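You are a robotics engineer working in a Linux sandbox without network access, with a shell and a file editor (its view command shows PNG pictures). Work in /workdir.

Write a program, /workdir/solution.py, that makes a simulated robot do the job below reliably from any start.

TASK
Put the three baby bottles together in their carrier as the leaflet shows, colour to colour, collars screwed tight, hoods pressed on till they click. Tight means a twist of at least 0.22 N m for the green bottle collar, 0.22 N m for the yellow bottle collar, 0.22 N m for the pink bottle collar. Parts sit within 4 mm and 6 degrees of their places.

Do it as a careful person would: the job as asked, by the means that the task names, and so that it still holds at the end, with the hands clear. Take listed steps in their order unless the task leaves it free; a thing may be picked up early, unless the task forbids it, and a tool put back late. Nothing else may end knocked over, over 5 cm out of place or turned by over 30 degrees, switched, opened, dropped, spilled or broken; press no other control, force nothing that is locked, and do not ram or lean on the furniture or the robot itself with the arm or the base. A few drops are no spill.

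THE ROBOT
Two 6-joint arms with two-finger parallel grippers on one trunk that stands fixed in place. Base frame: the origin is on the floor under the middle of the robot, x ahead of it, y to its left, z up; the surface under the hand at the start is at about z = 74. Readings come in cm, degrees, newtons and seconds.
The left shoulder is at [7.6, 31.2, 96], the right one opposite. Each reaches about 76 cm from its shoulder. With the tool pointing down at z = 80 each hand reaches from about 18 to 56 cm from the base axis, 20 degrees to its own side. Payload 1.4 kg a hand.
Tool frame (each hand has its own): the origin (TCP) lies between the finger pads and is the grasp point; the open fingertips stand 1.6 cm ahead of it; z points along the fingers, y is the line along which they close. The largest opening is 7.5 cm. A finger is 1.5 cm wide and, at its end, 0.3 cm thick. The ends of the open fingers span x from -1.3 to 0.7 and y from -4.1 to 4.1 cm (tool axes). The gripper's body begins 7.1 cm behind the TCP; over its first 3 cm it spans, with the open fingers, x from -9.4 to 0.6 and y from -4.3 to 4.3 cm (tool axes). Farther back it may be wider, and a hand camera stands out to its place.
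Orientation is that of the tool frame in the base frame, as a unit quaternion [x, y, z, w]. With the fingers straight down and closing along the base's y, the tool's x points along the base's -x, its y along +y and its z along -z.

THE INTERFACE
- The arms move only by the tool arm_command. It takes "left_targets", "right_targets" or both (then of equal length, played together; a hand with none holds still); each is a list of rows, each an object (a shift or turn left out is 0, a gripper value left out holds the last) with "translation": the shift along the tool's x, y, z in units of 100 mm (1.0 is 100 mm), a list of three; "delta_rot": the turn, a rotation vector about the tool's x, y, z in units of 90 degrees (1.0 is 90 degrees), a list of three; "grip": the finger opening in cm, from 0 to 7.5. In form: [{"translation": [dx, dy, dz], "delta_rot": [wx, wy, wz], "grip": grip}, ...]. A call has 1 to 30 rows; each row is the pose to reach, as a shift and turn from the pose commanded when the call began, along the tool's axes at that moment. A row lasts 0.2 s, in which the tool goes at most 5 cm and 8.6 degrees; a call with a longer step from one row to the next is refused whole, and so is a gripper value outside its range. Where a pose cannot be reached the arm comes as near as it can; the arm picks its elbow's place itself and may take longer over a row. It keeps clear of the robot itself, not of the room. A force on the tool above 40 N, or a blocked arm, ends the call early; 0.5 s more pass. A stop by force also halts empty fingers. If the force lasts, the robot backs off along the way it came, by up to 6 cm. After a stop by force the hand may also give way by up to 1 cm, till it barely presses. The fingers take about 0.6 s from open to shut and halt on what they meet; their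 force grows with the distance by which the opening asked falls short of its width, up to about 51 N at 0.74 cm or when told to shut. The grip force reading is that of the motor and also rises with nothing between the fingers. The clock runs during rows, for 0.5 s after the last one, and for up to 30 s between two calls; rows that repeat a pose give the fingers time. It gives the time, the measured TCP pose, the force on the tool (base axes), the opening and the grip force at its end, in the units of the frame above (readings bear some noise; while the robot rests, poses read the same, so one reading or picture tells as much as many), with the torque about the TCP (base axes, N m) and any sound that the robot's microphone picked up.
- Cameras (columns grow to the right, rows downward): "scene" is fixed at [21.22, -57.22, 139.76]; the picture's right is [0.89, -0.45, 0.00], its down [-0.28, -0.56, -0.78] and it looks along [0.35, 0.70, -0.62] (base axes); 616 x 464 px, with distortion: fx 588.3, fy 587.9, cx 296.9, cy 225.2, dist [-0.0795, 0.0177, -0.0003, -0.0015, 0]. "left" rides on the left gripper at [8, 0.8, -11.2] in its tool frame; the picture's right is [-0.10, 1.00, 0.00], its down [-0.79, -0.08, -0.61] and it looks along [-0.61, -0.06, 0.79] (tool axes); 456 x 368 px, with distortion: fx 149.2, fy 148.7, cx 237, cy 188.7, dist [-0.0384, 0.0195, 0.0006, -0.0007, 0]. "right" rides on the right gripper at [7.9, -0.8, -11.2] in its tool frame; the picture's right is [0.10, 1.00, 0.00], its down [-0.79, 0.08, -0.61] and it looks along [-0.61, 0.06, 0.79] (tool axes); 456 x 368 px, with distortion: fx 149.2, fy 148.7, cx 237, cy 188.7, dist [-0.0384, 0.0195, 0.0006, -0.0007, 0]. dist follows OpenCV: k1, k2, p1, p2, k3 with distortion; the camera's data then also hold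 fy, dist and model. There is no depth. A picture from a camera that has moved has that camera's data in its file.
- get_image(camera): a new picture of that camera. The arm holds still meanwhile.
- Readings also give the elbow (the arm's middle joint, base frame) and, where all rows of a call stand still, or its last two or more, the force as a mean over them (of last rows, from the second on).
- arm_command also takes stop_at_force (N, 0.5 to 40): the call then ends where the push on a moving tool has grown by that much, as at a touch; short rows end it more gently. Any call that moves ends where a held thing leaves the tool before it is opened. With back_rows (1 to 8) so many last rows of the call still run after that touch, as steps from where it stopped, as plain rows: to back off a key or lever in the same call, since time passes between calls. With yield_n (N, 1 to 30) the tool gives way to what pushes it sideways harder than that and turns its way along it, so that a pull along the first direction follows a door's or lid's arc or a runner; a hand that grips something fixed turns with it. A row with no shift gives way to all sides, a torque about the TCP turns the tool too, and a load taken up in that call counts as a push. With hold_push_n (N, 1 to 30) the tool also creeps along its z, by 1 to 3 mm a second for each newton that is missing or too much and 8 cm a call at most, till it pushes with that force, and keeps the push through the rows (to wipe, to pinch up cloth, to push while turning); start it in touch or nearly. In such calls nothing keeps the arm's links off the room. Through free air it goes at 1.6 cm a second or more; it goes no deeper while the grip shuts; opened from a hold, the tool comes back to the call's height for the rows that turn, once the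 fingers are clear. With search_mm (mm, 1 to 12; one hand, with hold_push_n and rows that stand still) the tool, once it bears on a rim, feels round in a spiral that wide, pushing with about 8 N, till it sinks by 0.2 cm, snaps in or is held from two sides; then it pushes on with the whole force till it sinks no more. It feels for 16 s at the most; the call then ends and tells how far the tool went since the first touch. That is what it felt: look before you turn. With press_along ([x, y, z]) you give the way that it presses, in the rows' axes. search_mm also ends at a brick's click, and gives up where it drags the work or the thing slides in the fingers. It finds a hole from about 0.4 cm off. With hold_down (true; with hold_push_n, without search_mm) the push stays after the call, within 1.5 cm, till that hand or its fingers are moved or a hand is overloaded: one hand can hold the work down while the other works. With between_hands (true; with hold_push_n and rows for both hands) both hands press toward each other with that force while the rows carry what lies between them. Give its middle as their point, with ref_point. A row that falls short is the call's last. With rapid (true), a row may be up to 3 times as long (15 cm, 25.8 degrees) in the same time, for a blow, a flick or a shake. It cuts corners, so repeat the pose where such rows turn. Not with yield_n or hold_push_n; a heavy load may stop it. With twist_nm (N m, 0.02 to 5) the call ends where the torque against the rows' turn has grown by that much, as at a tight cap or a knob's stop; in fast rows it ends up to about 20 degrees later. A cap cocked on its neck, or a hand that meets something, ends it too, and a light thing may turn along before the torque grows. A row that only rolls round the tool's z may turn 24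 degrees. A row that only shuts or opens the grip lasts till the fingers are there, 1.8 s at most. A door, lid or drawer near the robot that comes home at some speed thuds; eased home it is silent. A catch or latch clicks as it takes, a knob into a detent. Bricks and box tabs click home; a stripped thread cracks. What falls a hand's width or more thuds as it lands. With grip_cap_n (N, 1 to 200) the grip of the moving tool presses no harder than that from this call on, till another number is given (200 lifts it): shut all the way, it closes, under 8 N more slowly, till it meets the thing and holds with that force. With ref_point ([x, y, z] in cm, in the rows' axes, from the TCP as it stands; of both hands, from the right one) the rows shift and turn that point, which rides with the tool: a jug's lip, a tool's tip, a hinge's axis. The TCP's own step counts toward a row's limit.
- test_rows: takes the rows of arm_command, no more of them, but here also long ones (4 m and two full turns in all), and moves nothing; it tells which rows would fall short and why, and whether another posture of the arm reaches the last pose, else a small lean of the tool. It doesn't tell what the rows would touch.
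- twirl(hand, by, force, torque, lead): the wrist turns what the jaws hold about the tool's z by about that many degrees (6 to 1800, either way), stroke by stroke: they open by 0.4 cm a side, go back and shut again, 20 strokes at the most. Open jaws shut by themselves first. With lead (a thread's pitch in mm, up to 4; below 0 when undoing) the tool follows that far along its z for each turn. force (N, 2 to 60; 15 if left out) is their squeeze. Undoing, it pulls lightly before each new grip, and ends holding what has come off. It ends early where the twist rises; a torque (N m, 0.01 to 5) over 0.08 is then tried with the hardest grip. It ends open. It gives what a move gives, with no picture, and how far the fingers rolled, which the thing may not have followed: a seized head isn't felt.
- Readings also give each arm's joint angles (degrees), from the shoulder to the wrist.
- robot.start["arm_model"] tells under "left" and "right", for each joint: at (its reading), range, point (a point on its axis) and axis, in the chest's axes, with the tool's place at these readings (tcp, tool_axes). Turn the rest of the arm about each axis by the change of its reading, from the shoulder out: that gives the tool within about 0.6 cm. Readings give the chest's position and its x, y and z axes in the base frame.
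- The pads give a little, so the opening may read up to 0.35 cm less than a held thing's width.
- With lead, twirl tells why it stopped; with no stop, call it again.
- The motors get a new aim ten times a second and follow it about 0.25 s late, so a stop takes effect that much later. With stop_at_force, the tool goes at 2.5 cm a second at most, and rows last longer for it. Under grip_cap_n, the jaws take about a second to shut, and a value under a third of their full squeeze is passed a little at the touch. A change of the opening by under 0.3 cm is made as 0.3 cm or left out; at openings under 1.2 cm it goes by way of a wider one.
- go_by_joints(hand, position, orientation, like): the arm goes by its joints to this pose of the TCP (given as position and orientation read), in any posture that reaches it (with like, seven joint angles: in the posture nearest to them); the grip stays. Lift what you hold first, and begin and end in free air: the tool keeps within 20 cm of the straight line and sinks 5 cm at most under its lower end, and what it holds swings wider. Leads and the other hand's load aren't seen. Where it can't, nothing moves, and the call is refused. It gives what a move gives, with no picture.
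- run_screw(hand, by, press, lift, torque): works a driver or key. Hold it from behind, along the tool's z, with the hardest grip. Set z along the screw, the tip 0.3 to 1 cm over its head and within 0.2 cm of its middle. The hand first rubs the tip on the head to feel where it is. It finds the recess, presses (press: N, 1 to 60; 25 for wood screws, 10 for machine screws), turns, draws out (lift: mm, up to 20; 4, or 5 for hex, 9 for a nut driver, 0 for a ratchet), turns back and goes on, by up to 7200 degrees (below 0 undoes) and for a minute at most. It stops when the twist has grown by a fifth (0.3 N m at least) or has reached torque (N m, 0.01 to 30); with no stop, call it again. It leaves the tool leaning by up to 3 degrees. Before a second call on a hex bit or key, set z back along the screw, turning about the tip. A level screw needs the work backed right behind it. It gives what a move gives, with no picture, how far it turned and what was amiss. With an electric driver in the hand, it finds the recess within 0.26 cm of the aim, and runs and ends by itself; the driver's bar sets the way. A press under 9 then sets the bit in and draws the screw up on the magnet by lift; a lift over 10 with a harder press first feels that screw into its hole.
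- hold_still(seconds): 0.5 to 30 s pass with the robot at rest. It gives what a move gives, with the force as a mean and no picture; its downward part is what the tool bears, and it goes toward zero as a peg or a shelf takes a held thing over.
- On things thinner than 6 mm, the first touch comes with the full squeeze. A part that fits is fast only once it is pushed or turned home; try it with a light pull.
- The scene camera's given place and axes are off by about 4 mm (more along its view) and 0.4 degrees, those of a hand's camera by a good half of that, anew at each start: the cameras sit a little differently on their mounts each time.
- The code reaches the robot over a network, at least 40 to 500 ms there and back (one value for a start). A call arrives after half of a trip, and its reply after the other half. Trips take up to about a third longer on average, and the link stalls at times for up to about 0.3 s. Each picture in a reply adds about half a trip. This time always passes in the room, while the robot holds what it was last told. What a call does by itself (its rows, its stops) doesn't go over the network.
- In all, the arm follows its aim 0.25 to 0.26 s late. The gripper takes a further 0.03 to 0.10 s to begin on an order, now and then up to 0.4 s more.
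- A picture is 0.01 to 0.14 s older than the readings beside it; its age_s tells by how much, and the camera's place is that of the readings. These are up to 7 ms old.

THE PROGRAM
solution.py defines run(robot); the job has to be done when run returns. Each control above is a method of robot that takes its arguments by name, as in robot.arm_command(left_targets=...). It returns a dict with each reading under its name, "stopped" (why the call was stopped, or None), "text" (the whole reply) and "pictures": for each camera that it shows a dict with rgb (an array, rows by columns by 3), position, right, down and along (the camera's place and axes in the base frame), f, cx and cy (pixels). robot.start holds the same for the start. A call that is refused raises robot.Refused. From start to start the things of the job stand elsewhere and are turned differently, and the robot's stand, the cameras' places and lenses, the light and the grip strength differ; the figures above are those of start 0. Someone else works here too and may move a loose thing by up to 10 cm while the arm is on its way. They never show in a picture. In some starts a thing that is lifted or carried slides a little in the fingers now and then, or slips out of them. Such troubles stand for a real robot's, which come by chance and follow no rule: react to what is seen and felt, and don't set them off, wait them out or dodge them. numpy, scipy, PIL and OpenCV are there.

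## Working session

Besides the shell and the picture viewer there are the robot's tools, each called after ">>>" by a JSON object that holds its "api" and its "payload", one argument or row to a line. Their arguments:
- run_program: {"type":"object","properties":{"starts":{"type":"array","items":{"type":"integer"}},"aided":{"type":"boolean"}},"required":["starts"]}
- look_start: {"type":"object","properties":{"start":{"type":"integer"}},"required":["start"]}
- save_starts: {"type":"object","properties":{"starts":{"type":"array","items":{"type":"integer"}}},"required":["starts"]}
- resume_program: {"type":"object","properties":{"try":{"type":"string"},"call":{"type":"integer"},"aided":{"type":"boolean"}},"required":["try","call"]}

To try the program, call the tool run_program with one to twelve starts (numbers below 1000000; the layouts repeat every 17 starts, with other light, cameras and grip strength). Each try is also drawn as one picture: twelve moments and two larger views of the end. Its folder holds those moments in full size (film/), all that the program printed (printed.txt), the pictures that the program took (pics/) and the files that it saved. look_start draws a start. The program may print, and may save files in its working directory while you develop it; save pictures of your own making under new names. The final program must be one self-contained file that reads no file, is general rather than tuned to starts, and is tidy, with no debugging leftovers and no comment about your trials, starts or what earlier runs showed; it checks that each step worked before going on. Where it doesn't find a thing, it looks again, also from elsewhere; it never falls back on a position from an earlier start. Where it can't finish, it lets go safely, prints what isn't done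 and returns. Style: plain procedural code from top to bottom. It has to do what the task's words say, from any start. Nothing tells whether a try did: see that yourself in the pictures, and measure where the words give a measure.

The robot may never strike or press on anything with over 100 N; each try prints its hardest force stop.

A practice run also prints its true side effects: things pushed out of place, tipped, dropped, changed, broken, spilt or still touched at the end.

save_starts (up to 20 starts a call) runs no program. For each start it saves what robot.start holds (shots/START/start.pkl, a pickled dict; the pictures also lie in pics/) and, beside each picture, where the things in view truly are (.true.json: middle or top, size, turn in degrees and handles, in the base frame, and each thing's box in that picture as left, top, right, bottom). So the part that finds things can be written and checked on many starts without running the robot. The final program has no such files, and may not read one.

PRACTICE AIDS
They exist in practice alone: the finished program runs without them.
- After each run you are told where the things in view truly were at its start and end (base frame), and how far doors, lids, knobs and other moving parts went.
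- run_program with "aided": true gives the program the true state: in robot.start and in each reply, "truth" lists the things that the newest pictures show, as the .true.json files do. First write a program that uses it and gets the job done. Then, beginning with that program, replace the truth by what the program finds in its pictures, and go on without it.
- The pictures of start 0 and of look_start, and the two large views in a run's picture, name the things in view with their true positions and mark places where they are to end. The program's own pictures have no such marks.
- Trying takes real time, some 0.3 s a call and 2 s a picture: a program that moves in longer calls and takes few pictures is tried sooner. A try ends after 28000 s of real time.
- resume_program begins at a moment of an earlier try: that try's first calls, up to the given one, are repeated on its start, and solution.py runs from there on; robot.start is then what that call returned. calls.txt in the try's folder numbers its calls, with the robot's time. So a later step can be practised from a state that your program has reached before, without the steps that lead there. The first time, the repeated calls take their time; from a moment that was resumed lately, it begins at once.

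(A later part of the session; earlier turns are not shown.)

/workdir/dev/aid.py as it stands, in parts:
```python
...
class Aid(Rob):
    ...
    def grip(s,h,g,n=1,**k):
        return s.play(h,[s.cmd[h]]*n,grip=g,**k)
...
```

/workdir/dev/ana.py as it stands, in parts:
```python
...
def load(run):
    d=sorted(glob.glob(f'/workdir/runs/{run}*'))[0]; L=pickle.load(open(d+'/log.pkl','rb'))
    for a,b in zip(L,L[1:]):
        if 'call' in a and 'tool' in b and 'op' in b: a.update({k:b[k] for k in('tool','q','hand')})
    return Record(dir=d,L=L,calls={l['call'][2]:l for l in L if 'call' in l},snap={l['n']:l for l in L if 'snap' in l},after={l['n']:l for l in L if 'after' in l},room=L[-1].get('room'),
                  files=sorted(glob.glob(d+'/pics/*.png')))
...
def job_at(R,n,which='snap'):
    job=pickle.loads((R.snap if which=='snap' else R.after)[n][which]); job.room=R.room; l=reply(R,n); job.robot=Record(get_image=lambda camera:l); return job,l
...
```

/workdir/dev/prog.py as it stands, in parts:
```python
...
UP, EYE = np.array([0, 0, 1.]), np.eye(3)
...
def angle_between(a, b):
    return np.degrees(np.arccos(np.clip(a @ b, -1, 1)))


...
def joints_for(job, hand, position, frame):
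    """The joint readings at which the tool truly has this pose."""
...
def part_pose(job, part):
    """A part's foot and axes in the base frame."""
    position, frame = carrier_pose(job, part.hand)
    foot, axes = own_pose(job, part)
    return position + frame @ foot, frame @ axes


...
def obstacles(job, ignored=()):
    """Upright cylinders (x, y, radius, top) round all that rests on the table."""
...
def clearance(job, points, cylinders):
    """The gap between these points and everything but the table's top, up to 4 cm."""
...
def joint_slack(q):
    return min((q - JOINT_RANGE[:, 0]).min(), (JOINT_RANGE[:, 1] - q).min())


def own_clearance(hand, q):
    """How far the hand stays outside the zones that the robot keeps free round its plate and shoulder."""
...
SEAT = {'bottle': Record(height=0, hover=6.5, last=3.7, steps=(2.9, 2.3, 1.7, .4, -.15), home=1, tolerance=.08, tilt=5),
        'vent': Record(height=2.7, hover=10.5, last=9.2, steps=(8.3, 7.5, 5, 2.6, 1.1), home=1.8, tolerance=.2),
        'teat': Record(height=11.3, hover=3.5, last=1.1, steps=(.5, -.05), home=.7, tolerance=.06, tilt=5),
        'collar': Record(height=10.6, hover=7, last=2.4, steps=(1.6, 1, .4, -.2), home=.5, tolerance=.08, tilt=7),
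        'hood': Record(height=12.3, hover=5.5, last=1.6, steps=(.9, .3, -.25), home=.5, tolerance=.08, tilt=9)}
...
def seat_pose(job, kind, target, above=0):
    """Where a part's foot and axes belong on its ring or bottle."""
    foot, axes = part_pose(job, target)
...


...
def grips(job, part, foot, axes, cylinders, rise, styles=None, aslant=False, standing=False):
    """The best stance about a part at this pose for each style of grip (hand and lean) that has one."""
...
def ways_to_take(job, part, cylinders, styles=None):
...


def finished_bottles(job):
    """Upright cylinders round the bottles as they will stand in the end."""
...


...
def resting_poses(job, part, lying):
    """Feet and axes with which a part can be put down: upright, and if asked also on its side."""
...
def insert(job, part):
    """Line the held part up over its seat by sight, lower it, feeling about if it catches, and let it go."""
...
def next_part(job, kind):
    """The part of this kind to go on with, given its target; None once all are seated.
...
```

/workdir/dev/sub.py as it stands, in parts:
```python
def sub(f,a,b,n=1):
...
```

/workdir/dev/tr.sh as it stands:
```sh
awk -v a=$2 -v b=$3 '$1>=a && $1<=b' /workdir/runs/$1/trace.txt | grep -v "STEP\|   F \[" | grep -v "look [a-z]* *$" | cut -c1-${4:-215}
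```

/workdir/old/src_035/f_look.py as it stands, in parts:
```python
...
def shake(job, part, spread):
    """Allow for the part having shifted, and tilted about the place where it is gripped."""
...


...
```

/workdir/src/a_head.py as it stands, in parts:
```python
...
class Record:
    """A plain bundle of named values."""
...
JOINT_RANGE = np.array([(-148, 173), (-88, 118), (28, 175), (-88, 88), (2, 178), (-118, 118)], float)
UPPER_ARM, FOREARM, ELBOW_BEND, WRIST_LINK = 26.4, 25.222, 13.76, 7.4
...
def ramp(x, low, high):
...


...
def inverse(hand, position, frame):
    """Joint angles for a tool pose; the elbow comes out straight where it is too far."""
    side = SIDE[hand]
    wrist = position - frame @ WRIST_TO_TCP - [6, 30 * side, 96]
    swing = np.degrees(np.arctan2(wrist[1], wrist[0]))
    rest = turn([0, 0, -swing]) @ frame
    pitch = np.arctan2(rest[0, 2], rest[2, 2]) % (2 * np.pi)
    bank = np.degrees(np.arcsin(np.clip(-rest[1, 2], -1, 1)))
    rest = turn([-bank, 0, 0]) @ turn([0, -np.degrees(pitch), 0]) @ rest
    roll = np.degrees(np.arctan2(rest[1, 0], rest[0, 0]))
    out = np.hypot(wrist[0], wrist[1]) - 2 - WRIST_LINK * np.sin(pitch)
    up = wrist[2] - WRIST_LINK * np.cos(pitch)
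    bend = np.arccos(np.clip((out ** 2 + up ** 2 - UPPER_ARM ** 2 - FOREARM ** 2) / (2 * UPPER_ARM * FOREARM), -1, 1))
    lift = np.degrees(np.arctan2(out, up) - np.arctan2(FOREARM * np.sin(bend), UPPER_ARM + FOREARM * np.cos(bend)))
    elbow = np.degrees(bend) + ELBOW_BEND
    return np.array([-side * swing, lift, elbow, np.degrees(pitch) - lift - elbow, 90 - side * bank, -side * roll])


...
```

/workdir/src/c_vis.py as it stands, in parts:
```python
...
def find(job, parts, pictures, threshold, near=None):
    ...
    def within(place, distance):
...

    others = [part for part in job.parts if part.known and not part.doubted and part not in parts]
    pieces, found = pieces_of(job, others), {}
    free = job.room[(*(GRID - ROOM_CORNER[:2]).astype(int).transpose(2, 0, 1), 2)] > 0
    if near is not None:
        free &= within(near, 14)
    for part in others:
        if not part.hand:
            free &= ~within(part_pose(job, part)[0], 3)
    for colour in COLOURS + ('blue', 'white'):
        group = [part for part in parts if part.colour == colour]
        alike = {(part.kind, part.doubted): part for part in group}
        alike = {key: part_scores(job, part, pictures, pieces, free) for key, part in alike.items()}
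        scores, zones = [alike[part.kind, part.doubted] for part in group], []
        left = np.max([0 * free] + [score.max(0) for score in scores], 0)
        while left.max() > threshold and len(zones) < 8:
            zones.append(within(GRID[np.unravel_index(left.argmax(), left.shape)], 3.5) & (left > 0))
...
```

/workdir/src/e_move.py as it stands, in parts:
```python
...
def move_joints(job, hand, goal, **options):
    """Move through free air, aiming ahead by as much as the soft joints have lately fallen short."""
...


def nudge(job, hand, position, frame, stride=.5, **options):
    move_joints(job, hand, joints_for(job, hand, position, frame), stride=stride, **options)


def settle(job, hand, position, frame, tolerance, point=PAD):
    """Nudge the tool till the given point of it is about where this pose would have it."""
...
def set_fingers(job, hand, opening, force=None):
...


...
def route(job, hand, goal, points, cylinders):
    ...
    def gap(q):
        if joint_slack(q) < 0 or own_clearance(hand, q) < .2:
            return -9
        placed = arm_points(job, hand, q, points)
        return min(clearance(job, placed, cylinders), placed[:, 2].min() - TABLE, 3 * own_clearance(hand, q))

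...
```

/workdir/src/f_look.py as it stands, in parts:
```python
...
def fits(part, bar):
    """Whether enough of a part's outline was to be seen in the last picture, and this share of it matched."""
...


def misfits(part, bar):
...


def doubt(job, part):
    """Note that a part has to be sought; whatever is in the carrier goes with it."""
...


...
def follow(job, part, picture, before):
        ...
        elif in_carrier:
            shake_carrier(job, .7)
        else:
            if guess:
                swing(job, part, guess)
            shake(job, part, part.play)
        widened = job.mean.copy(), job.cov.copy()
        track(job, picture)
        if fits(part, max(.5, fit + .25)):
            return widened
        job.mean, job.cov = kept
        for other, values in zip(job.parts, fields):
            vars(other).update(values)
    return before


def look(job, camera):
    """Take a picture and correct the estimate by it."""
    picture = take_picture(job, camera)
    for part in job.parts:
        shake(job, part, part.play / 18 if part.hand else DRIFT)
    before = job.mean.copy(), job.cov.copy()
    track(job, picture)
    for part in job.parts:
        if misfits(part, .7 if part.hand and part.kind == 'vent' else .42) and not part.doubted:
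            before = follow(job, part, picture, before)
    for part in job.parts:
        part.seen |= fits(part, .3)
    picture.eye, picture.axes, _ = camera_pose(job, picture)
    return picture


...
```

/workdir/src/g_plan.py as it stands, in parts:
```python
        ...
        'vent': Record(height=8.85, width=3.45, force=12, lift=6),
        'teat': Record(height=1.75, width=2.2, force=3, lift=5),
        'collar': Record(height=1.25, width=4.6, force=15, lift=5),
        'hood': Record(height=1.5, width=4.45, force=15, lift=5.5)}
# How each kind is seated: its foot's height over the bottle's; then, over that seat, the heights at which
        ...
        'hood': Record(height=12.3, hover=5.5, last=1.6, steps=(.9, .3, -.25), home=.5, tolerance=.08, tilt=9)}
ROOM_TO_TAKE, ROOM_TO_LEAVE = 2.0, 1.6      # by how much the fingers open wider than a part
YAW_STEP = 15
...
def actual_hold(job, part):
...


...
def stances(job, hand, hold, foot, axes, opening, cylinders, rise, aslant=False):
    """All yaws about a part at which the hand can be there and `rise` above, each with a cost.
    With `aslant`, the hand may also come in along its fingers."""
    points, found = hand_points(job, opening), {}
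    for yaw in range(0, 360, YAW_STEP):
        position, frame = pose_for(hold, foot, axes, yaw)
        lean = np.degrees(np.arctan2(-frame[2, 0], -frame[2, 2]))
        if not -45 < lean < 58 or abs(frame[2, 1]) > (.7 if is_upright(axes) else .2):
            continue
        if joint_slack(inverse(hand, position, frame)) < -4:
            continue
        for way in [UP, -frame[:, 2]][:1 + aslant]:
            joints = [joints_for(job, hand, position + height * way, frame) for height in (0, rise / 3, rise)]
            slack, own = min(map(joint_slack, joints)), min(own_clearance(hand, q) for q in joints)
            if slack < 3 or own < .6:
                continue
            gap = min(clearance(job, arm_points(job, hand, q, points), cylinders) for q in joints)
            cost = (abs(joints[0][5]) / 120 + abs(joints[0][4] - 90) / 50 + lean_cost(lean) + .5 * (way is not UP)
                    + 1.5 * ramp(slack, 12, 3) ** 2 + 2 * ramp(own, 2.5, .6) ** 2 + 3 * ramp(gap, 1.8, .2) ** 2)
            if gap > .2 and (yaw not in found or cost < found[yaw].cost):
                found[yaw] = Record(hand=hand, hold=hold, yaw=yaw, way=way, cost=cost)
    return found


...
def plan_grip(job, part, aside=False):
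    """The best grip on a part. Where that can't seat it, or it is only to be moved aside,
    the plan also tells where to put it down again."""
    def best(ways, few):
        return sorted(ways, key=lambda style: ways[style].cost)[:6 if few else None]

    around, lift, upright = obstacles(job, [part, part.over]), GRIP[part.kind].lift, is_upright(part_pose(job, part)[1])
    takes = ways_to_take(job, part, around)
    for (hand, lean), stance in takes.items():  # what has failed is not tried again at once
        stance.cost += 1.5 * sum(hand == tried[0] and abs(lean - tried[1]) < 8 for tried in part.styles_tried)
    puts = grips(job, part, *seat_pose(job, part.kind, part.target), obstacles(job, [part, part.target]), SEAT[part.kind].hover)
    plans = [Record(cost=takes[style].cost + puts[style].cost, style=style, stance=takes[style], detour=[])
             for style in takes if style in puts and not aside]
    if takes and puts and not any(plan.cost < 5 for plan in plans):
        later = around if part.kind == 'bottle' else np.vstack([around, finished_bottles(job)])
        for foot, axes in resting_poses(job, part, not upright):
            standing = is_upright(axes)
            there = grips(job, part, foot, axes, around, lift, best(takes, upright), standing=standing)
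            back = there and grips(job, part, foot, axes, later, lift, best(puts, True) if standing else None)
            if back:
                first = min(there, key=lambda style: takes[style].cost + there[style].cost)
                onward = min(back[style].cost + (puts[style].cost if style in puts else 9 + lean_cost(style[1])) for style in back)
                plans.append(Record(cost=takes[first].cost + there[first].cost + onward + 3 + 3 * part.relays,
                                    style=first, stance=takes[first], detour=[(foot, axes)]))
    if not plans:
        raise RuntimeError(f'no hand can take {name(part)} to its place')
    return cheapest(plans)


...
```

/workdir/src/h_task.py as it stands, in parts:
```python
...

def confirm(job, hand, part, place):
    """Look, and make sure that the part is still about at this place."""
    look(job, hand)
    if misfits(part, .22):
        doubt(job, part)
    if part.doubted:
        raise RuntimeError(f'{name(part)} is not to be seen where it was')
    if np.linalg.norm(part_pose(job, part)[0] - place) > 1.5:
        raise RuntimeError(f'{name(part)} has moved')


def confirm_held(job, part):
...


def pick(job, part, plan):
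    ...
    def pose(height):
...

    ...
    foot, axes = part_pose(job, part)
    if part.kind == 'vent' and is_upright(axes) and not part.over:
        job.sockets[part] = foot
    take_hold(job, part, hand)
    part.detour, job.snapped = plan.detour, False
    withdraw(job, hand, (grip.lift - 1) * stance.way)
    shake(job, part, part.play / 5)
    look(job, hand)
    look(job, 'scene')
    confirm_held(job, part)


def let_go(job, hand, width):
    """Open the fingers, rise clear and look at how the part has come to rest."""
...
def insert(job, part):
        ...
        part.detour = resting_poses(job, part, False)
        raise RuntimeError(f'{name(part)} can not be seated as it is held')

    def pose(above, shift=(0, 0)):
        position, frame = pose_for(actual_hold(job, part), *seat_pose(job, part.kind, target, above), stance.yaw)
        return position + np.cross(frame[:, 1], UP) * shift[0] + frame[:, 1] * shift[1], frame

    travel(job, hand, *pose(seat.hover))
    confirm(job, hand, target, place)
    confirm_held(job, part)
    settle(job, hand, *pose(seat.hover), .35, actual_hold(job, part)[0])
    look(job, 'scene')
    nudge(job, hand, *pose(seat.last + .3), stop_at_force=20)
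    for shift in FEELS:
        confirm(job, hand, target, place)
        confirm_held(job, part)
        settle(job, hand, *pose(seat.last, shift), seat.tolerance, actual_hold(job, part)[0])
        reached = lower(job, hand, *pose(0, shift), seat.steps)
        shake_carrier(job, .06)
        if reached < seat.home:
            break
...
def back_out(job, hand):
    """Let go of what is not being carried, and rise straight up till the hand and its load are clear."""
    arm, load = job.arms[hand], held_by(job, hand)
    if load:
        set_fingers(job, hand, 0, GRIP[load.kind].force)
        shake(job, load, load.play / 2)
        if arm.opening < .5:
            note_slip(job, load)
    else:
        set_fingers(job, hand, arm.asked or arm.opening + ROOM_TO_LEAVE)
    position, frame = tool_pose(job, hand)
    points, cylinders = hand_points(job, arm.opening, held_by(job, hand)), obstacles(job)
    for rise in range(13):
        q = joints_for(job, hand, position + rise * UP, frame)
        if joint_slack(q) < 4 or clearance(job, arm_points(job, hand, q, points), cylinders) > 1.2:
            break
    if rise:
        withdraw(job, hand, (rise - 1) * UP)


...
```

View /workdir/view/a.png

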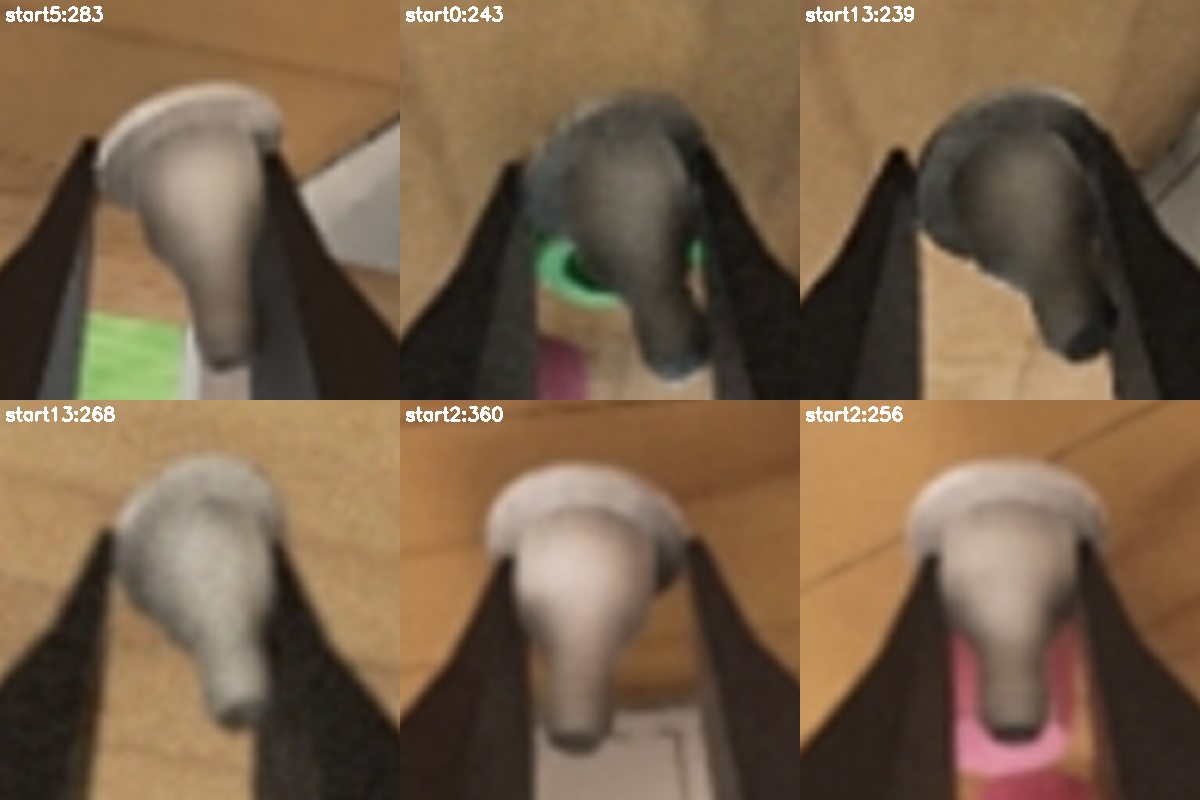

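```bash
cd /workdir && python3 - <<'E'
import re,glob,collections
D=collections.defaultdict(list)
for f in glob.glob('runs/03[567]*/trace.txt'):
    kind=None
    for l in open(f):
        m=re.search(r'(?:FIT|ASIDE) \w+ (\w+)',l)
        if m: kind=m[1]
        m=re.search(r'picked ([\d.]+)',l)
        if m: D[kind].append(float(m[1]))
for k,v in D.items(): print(k,len(v),sorted(v)[:5],sorted(v)[-5:])
E
python3 - <<'E'
import sys; sys.path.insert(0,'/workdir/dev')
from ana import *
R=load('037_start5'); l=[l for l in R.L if 'step' in l and l['n']==238][-1]; job=pickle.loads(l['step']); job.room=R.room
part=next_part(job,'teat'); print(part_pose(job,part)[0],part_pose(job,part.target)[0])
around=obstacles(job,[part]); takes=ways_to_take(job,part,around); print({k:round(v.cost,1) for k,v in takes.items()})
puts = grips(job, part, *seat_pose(job, part.kind, part.target), obstacles(job, [part, part.target]), SEAT[part.kind].hover); print({k:round(v.cost,1) for k,v in puts.items()})
later=np.vstack([around, finished_bottles(job)])
for foot,axes in resting_poses(job,part,False):
    there=grips(job,part,foot,axes,around,5,list(takes),standing=True); back=grips(job,part,foot,axes,later,5,list(puts))
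    print(foot,list(there),len(back))
E
sh dev/tr.sh 037_start10 315 345
```

```text
bottle 32 [3.36, 3.36, 3.39, 3.39, 3.42] [3.6, 3.64, 3.65, 3.7, 3.74]
vent 34 [3.31, 3.33, 3.33, 3.34, 3.34] [3.44, 3.44, 3.44, 3.45, 3.46]
teat 37 [1.74, 1.74, 1.78, 1.78, 1.8] [2.42, 2.61, 2.63, 2.68, 2.9]
collar 30 [4.51, 4.51, 4.52, 4.52, 4.56] [4.63, 4.63, 4.64, 4.64, 4.65]
hood 27 [4.24, 4.24, 4.25, 4.26, 4.26] [4.37, 4.37, 4.37, 4.41, 6.42]
[31.33 12.27 74.  ] [50.29 12.99 74.71]
{}
{('left', -30): np.float64(2.9), ('left', -25): np.float64(2.5), ('left', -20): np.float64(2.0), ('left', -15): np.float64(1.7), ('left', -10): np.float64(1.4), ('left', -5): np.float64(1.6), ('left', 10): np.float64(0.3), ('left', 15): np.float64(0.1), ('left', 20): np.float64(0.2), ('left', 25): np.float64(0.4), ('left', 30): np.float64(0.6), ('left', 35): np.float64(0.9), ('left', 40): np.float64(1.2), ('left', 45): np.float64(1.6), ('left', 50): np.float64(2.0), ('right', 40): np.float64(1.1), ('right', 45): np.float64(1.5), ('right', 50): np.float64(1.9)}
[ 42. -10.  74.] [('left', -25), ('left', -20), ('left', -15), ('left', -10), ('left', -5), ('left', 15), ('left', 20), ('left', 25), ('left', 30), ('left', 35), ('left', 40), ('left', 45), ('left', 50), ('right', -30), ('right', -25), ('right', -20), ('right', -15), ('right', -10), ('right', -5), ('right', 0), ('right', 5), ('right', 10), ('right', 15), ('right', 20), ('right', 25), ('right', 30), ('right', 35), ('right', 40), ('right', 45), ('right', 50)] 16
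[26. -6. 74.] [('left', -15), ('left', -10), ('left', -5), ('left', 0), ('left', 5), ('left', 10), ('left', 15), ('left', 20), ('left', 25), ('left', 30), ('left', 35), ('left', 40), ('left', 45), ('left', 50), ('right', -25), ('right', -20), ('right', -15), ('right', -10), ('right', -5), ('right', 0), ('right', 5), ('right', 10), ('right', 15), ('right', 20), ('right', 25), ('right', 30), ('right', 35), ('right', 40), ('right', 45), ('right', 50)] 15
[42.  2. 74.] [('left', -15), ('left', -10), ('left', -5), ('left', 0), ('left', 5), ('left', 10), ('left', 15), ('left', 20), ('left', 25), ('left', 30), ('left', 35), ('left', 40), ('left', 45), ('left', 50), ('right', -25), ('right', -20), ('right', -15), ('right', -10), ('right', -5), ('right', 0), ('right', 5), ('right', 10), ('right', 15), ('right', 20), ('right', 25), ('right', 30), ('right', 35), ('right', 40), ('right', 45), ('right', 50)] 15
[28.  0. 74.] [('left', -25), ('left', -20), ('left', -15), ('left', -10), ('left', -5), ('left', 0), ('left', 5), ('left', 10), ('left', 15), ('left', 20), ('left', 25), ('left', 30), ('left', 35), ('left', 40), ('left', 45), ('left', 50), ('right', -25), ('right', -20), ('right', -15), ('right', -10), ('right', -5), ('right', 0), ('right', 5), ('right', 10), ('right', 15), ('right', 20), ('right', 25), ('right', 30), ('right', 35), ('right', 40), ('right', 45), ('right', 50)] 17
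[42. -4. 74.] [('left', -20), ('left', -15), ('left', -10), ('left', -5), ('left', 0), ('left', 5), ('left', 10), ('left', 15), ('left', 20), ('left', 25), ('left', 30), ('left', 35), ('left', 40), ('left', 45), ('left', 50), ('right', -30), ('right', -25), ('right', -20), ('right', -15), ('right', -10), ('right', -5), ('right', 0), ('right', 5), ('right', 10), ('right', 15), ('right', 20), ('right', 25), ('right', 30), ('right', 35), ('right', 40), ('right', 45), ('right', 50)] 16
[36. 22. 74.] [('left', -30), ('left', -25), ('left', -20), ('left', -15), ('left', -10), ('left', -5), ('left', 0), ('left', 5), ('left', 10), ('left', 15), ('left', 20), ('left', 25), ('left', 30), ('left', 35), ('left', 40), ('left', 45), ('left', 50), ('right', 30), ('right', 35), ('right', 40), ('right', 45), ('right', 50)] 18
[28. 20. 74.] [('left', -30), ('left', -25), ('left', -20), ('left', -15), ('left', -10), ('left', -5), ('left', 0), ('left', 5), ('left', 10), ('left', 15), ('left', 20), ('left', 25), ('left', 30), ('left', 35), ('left', 40), ('left', 45), ('left', 50), ('right', 20), ('right', 25), ('right', 30), ('right', 35), ('right', 40), ('right', 45), ('right', 50)] 17
[ 40. -16.  74.] [('left', 25), ('left', 30), ('left', 35), ('left', 40), ('left', 45), ('left', 50), ('right', -30), ('right', -25), ('right', -20), ('right', -15), ('right', -10), ('right', -5), ('right', 0), ('right', 5), ('right', 10), ('right', 15), ('right', 20), ('right', 25), ('right', 30), ('right', 35), ('right', 40), ('right', 45), ('right', 50)] 9
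[54. -8. 74.] [('left', 35), ('left', 40), ('left', 45), ('left', 50), ('right', -25), ('right', -20), ('right', -15), ('right', -10), ('right', -5), ('right', 0), ('right', 5), ('right', 15), ('right', 20), ('right', 25), ('right', 30), ('right', 35), ('right', 40), ('right', 45), ('right', 50)] 7
[42. 24. 74.] [('left', -30), ('left', -25), ('left', -20), ('left', -15), ('left', -10), ('left', -5), ('left', 0), ('left', 5), ('left', 10), ('left', 15), ('left', 20), ('left', 25), ('left', 30), ('left', 35), ('left', 40), ('left', 45), ('left', 50)] 17
315   lower reached 0.08 F [6.2 5.5 3.1]
320   look right teat 35/0.24 tilt 11.6/0 e[0.25 0.2  0.14] | bottle 17/0.94 tilt 0.1/0 e[0.45 0.32 0.02] | REL [-0.21 -0.12  0.12] | off [-0.21  0.2   0.18] stray tw:35/0.2
321   look scene teat 6/0.50 tilt 11.5/0 e[0.41 0.39 0.04] | bottle 12/1.00 tilt 0.1/0 e[0.51 0.37 0.02] | REL [-0.1   0.01  0.02] | off [-0.11  0.32  0.09]
321 TROUBLE the white teat does not sit right
321  back_out right
322 FIT white teat -> pink try 2 t 567.9 cpu 64
322  plan left lean 20 yaw 315 way [0. 0. 1.] cost 0.4 at [51.09 14.3  86.11] detour []
327   look left teat 66/0.72 tilt 5.2/0 e[0.48 0.49 0.07] stray bg:15/0.1
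331   look left teat 80/0.85 tilt 3.1/0 e[0.45 0.52 0.09]
337   look left teat* 59/0.52 tilt 1.3/1 e[ 0.41  0.54 -0.11]
338   look scene teat* 8/0.49 tilt 1.1/1 e[ 0.42  0.51 -0.11]
338  picked 2.04
338  insert
340   look left teat* 57/0.88 tilt 1.2/1 e[ 0.64  0.47 -0.22] | bottle 22/0.84 tilt 0.1/0 e[0.49 0.44 0.02] | REL [ 0.15  0.03 -0.24] | off [-0.08  0.12  3.29]
341   look scene teat* 8/0.88 tilt 1.2/1 e[ 0.63  0.46 -0.2 ] | bottle 12/1.00 tilt 0.1/0 e[0.5  0.43 0.02] | REL [ 0.14  0.03 -0.22] | off [-0.1   0.12  3.3 ]
343   look left teat* 56/0.84 tilt 0.5/2 e[ 0.63  0.44 -0.16] | bottle 26/0.92 tilt 0.1/0 e[0.5  0.44 0.02] | REL [ 0.13 -0.   -0.18] | off [-0.18  0.09  1.24]
```

```bash
cd /workdir && python3 - <<'E'
import sys; sys.path.insert(0,'/workdir/dev')
from ana import *
R=load('037_start5'); prev={}
for n in sorted(R.after):
    job=pickle.loads(R.after[n]['after'])
    for p in job.parts:
        if p.known and not p.hand and p.kind=='teat':
            f=part_pose(job,p)[0]; k=p.slots[0]
            if k in prev and np.linalg.norm(f-prev[k])>1.2 and not p.over:
                print(n,R.after[n]['cam'],p.kind,prev[k],'->',f,p.shown,round(p.fit,2),[t['centre'] for t in R.calls[n]['truth'] if t['name']=='teat'])
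            prev[k]=f
E
sh dev/tr.sh 037_start5 325 340; grep -n "hood\*" runs/036_start0/trace.txt | head -0; grep -l "picked 6.42" runs/*/trace.txt
```

```text
23 left teat [24.09 21.36 74.01] -> [62.46 -8.46 73.99] 46 1.0 [[23.6, 21.1, 76.1], [61.8, -8.8, 76.1], [32.2, 30.2, 76.1]]
23 left teat [32.65 30.51 74.01] -> [24.   21.41 74.01] 0 0.0 [[23.6, 21.1, 76.1], [61.8, -8.8, 76.1], [32.2, 30.2, 76.1]]
23 left teat [62.43 -8.59 73.99] -> [32.54 30.58 74.01] 0 0.0 [[23.6, 21.1, 76.1], [61.8, -8.8, 76.1], [32.2, 30.2, 76.1]]
164 scene teat [24.01 21.39 74.01] -> [31.22 12.34 74.  ] 22 0.58 [[23.6, 21.1, 76.1], [61.8, -8.8, 76.1], [32.2, 30.2, 76.1]]
244 left teat [31.33 12.27 74.  ] -> [24.02 21.45 74.  ] 66 0.97 [[23.6, 21.1, 76.1], [61.8, -8.8, 76.1], [32.2, 30.2, 76.1]]
325   lower reached 0.24 F [-0.1  0.6  1.8]
330   look left teat 60/0.78 tilt 0.6/0 e[0.47 0.44 0.01] | bottle 14/0.94 tilt 0.4/0 e[ 0.43  0.51 -0.03] | REL [ 0.04 -0.07  0.03] | off [0.13 0.03 0.06]
331   look scene teat 20/0.60 tilt 0.8/0 e[0.48 0.44 0.03] | bottle 8/0.84 tilt 0.4/0 e[ 0.44  0.51 -0.03] | REL [ 0.03 -0.07  0.06] | off [0.13 0.02 0.08] stray cy:45/0.4 hg:11/0.0
331 FIT white teat -> green try 4 t 605.7 cpu 89
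331  plan left lean 0 yaw 330 way [0. 0. 1.] cost 0.4 at [24.04 21.41 74.  ] detour []
334   look left teat 50/0.96 tilt 0.1/0 e[ 0.45  0.31 -0.03]
337   look left teat 76/0.96 tilt 0.1/0 e[ 0.46  0.32 -0.03]
runs/036_start4/trace.txt
```

```bash
cd /workdir && python3 - <<'E'
import sys; sys.path.insert(0,'dev')
from sub import sub
sub('a_head.py','"""Joint angles for a tool pose; the elbow comes out straight where it is too far."""','"""Joint angles for a tool pose; where that is too far, the elbow comes out at its limit."""')
sub('a_head.py','''    bend = np.arccos(np.clip((out ** 2 + up ** 2 - UPPER_ARM ** 2 - FOREARM ** 2) / (2 * UPPER_ARM * FOREARM), -1, 1))
''','''    bend = np.arccos(np.clip((out ** 2 + up ** 2 - UPPER_ARM ** 2 - FOREARM ** 2) / (2 * UPPER_ARM * FOREARM), -1, 1))
    bend = max(bend, np.radians(JOINT_RANGE[2, 0] - ELBOW_BEND))
''')
sub('g_plan.py',"if joint_slack(inverse(hand, position, frame)) < -4:","if joint_slack(inverse(hand, position, frame)) < .1:")
sub('g_plan.py',"""                    + 1.5 * ramp(slack, 12, 3) ** 2 + 2 * ramp(own, 2.5, .6) ** 2 + 3 * ramp(gap, 1.8, .2) ** 2)""",
"""                    + 1.5 * ramp(slack, 12, 3) ** 2 + 1.5 * ramp(min(q[2] for q in joints), 58, 31) ** 2
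                    + 2 * ramp(own, 2.5, .6) ** 2 + 3 * ramp(gap, 1.8, .2) ** 2)""")
sub('e_move.py','''    move_joints(job, hand, joints_for(job, hand, position, frame), stride=stride, **options)
''','''    goal = joints_for(job, hand, position, frame)
    if joint_slack(goal) < .1:
        raise RuntimeError(f'the {hand} hand does not reach so far')
    move_joints(job, hand, goal, stride=stride, **options)
''')
sub('e_move.py',"if joint_slack(q) < 0 or own_clearance(hand, q) < .2:","if joint_slack(q) < -.1 or own_clearance(hand, q) < .2:")
sub('h_task.py',"if joint_slack(q) < 4 or clearance(","if joint_slack(q) < .1 or clearance(")
# following
sub('f_look.py',"""        if misfits(part, .7 if part.hand and part.kind == 'vent' else .42) and not part.doubted:""",
"""        bar = .7 if part.hand and part.kind == 'vent' else .42
        if misfits(part, bar) and not part.doubted and part.hand in (None, camera):""")
sub('f_look.py',"if fits(part, max(.5, fit + .25)):","if fits(part, max(.7 if guess else .5, fit + .25)):")
sub('c_vis.py',"free &= ~within(part_pose(job, part)[0], 3)","free &= ~within(part_pose(job, part)[0], 4.6 if 'ring' in part.pieces else 3)")
# insert
sub('h_task.py','''    confirm(job, hand, target, place)
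    confirm_held(job, part)
    settle(job, hand, *pose(seat.hover), .35, actual_hold(job, part)[0])
    look(job, 'scene')
''','''    look(job, 'scene')
    confirm(job, hand, target, place)
    confirm_held(job, part)
    settle(job, hand, *pose(seat.hover), .35, actual_hold(job, part)[0])
''')
# gripping
sub('g_plan.py',"'teat': Record(height=1.75, width=2.2,","'teat': Record(height=1.92, width=2,")
sub('g_plan.py',"'hood': Record(height=1.5, width=4.45,","'hood': Record(height=1.5, width=4.35,")
sub('h_task.py','''    confirm(job, hand, part, place)
    settle(job, hand, *pose(0), .13)
    set_fingers(job, hand, 0, grip.force)
    if abs(job.arms[hand].opening - grip.width) > .7:
        doubt(job, part)
''','''    for height in (0, .15, .3):
        confirm(job, hand, part, place)
        settle(job, hand, *pose(height), .13)
        set_fingers(job, hand, 0, grip.force)
        if abs(job.arms[hand].opening - grip.width) < .38:
            break
        set_fingers(job, hand, grip.width + ROOM_TO_TAKE)
        shake(job, part, part.play / 3)
    else:
        doubt(job, part)
''')
sub('g_plan.py','''    if not plans:
''','''    if not plans:
        doubt(job, part)
''')
sub('g_plan.py',"ROOM_TO_TAKE, ROOM_TO_LEAVE = 2.0, 1.6 ","ROOM_TO_TAKE, ROOM_TO_LEAVE = 2.1, 1.7 ")
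E
sh mk.sh; grep -n "grip.width\|\.width" src/*.py | cut -c1-170
```

```text
src/g_plan.py:99:        stance = cheapest(stances(job, hand, hold, foot, axes, grip.width + ROOM_TO_TAKE, cylinders, rise, aslant).values())
src/g_plan.py:184:            found = stances(job, hand, usual_hold(grip.height, lean), foot, axes, grip.width + ROOM_TO_LEAVE, cylinders, 4)
src/h_task.py:86:    travel(job, hand, *pose(grip.lift), opening=grip.width + ROOM_TO_TAKE)
src/h_task.py:100:        if abs(job.arms[hand].opening - grip.width) < .38:
src/h_task.py:102:        set_fingers(job, hand, grip.width + ROOM_TO_TAKE)
src/h_task.py:137:        stance = cheapest(stances(job, hand, hold(), foot, axes, grip.width + ROOM_TO_LEAVE, obstacles(job), 3).values())
src/h_task.py:151:    let_go(job, hand, grip.width)
src/h_task.py:156:    hand, target, seat, width = part.hand, part.target, SEAT[part.kind], GRIP[part.kind].width
src/h_task.py:200:    hand, arm, width = stroke.hand, job.arms[stroke.hand], GRIP['collar'].width
```

```bash
cd /workdir && cat > dev/smoke.py <<'E'
import sys; sys.path.insert(0,'/workdir/dev')
from ana import *
import traceback,time
HALF={'ring':0,'bottle':5.6,'vent':4.5,'teat':2.075,'collar':1.3,'hood':2.0}
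for run in sys.argv[1:]:
    R=load(run); t0=time.time()
    for n in sorted(R.snap):
        if n not in R.calls: continue
        job,l=job_at(R,n); old={p:part_pose(job,p) for p in job.parts if p.known and not p.doubted}
        try: look(job,l['call'][1]['camera'])
        except Exception: print(run,n,traceback.format_exc()[-300:]); continue
        for p,(f,a) in old.items():
            f2,a2=part_pose(job,p); c=f2+HALF[p.kind]*a2[:,2]
            if np.linalg.norm(f2-f)>1.5 or angle_between(a[:,2],a2[:,2])>10 or p.doubted:
                T=[t for t in l.get('truth') or [] if t['name'].split()[-1].replace('tube','vent')==p.kind]
                t=min(T,key=lambda t:np.linalg.norm(np.array(t['centre'])-c),default=None)
                print(run,n,l['call'][1]['camera'],p.colour,p.kind,'*'*bool(p.hand),'DOUBT'*p.doubted,'moved',f2-f,'tilt %.0f'%angle_between(a2[:,2],UP),p.shown,round(p.fit,2),t and (np.array(t['centre'])-c,t['tilt']))
    print(run,'done',len(R.snap),round(time.time()-t0))
E
(OMP_NUM_THREADS=1 python3 dev/smoke.py 037_start1_ 2>/dev/null; OMP_NUM_THREADS=1 python3 dev/smoke.py 037_start5 037_start3 037_start6 036_start4 > /tmp/s1.txt 2>&1 &  OMP_NUM_THREADS=1 python3 dev/smoke.py 037_start2 037_start10 036_start0 > /tmp/s2.txt 2>&1; wait); cat /tmp/s1.txt /tmp/s2.txt | cut -c1-200
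```

```text
037_start5 172 left blue vent *  moved [-1.58  1.13  0.32] tilt 3 62 0.87 (array([-0.63, -0.32, -0.48]), 10)
037_start5 182 left blue vent *  moved [0.91 1.17 0.36] tilt 9 85 0.73 (array([-0.91, -0.9 , -0.85]), 12)
037_start5 244 left white teat   moved [-7.32  9.18  0.  ] tilt 0 66 0.97 (array([-0.42, -0.35,  0.03]), 0)
037_start5 301 right white teat   moved [ 0.6  -0.22  0.26] tilt 12 70 0.88 (array([-0.56, -0.49,  0.13]), 12)
037_start5 316 left white teat *  moved [ 0.38 -0.28 -0.23] tilt 26 46 0.6 (array([-0.5 , -0.5 ,  0.26]), 12)
037_start5 done 182 43
037_start3 done 5 2
037_start6 done 6 2
036_start4 606 right green collar *  moved [-0.19 -0.04 -1.61] tilt 1 58 0.99 (array([0.74, 0.48, 0.05]), 1)
036_start4 done 191 37
037_start2 done 203 41
037_start10 244 left white teat *  moved [ 0.47 -0.14 -0.32] tilt 10 43 0.59 (array([-0.53, -0.41,  0.38]), 1)
037_start10 320 right white teat   moved [-0.24  0.14  0.18] tilt 12 35 0.24 (array([-0.25, -0.2 , -0.14]), 0)
037_start10 done 185 36
036_start0 done 195 47
```

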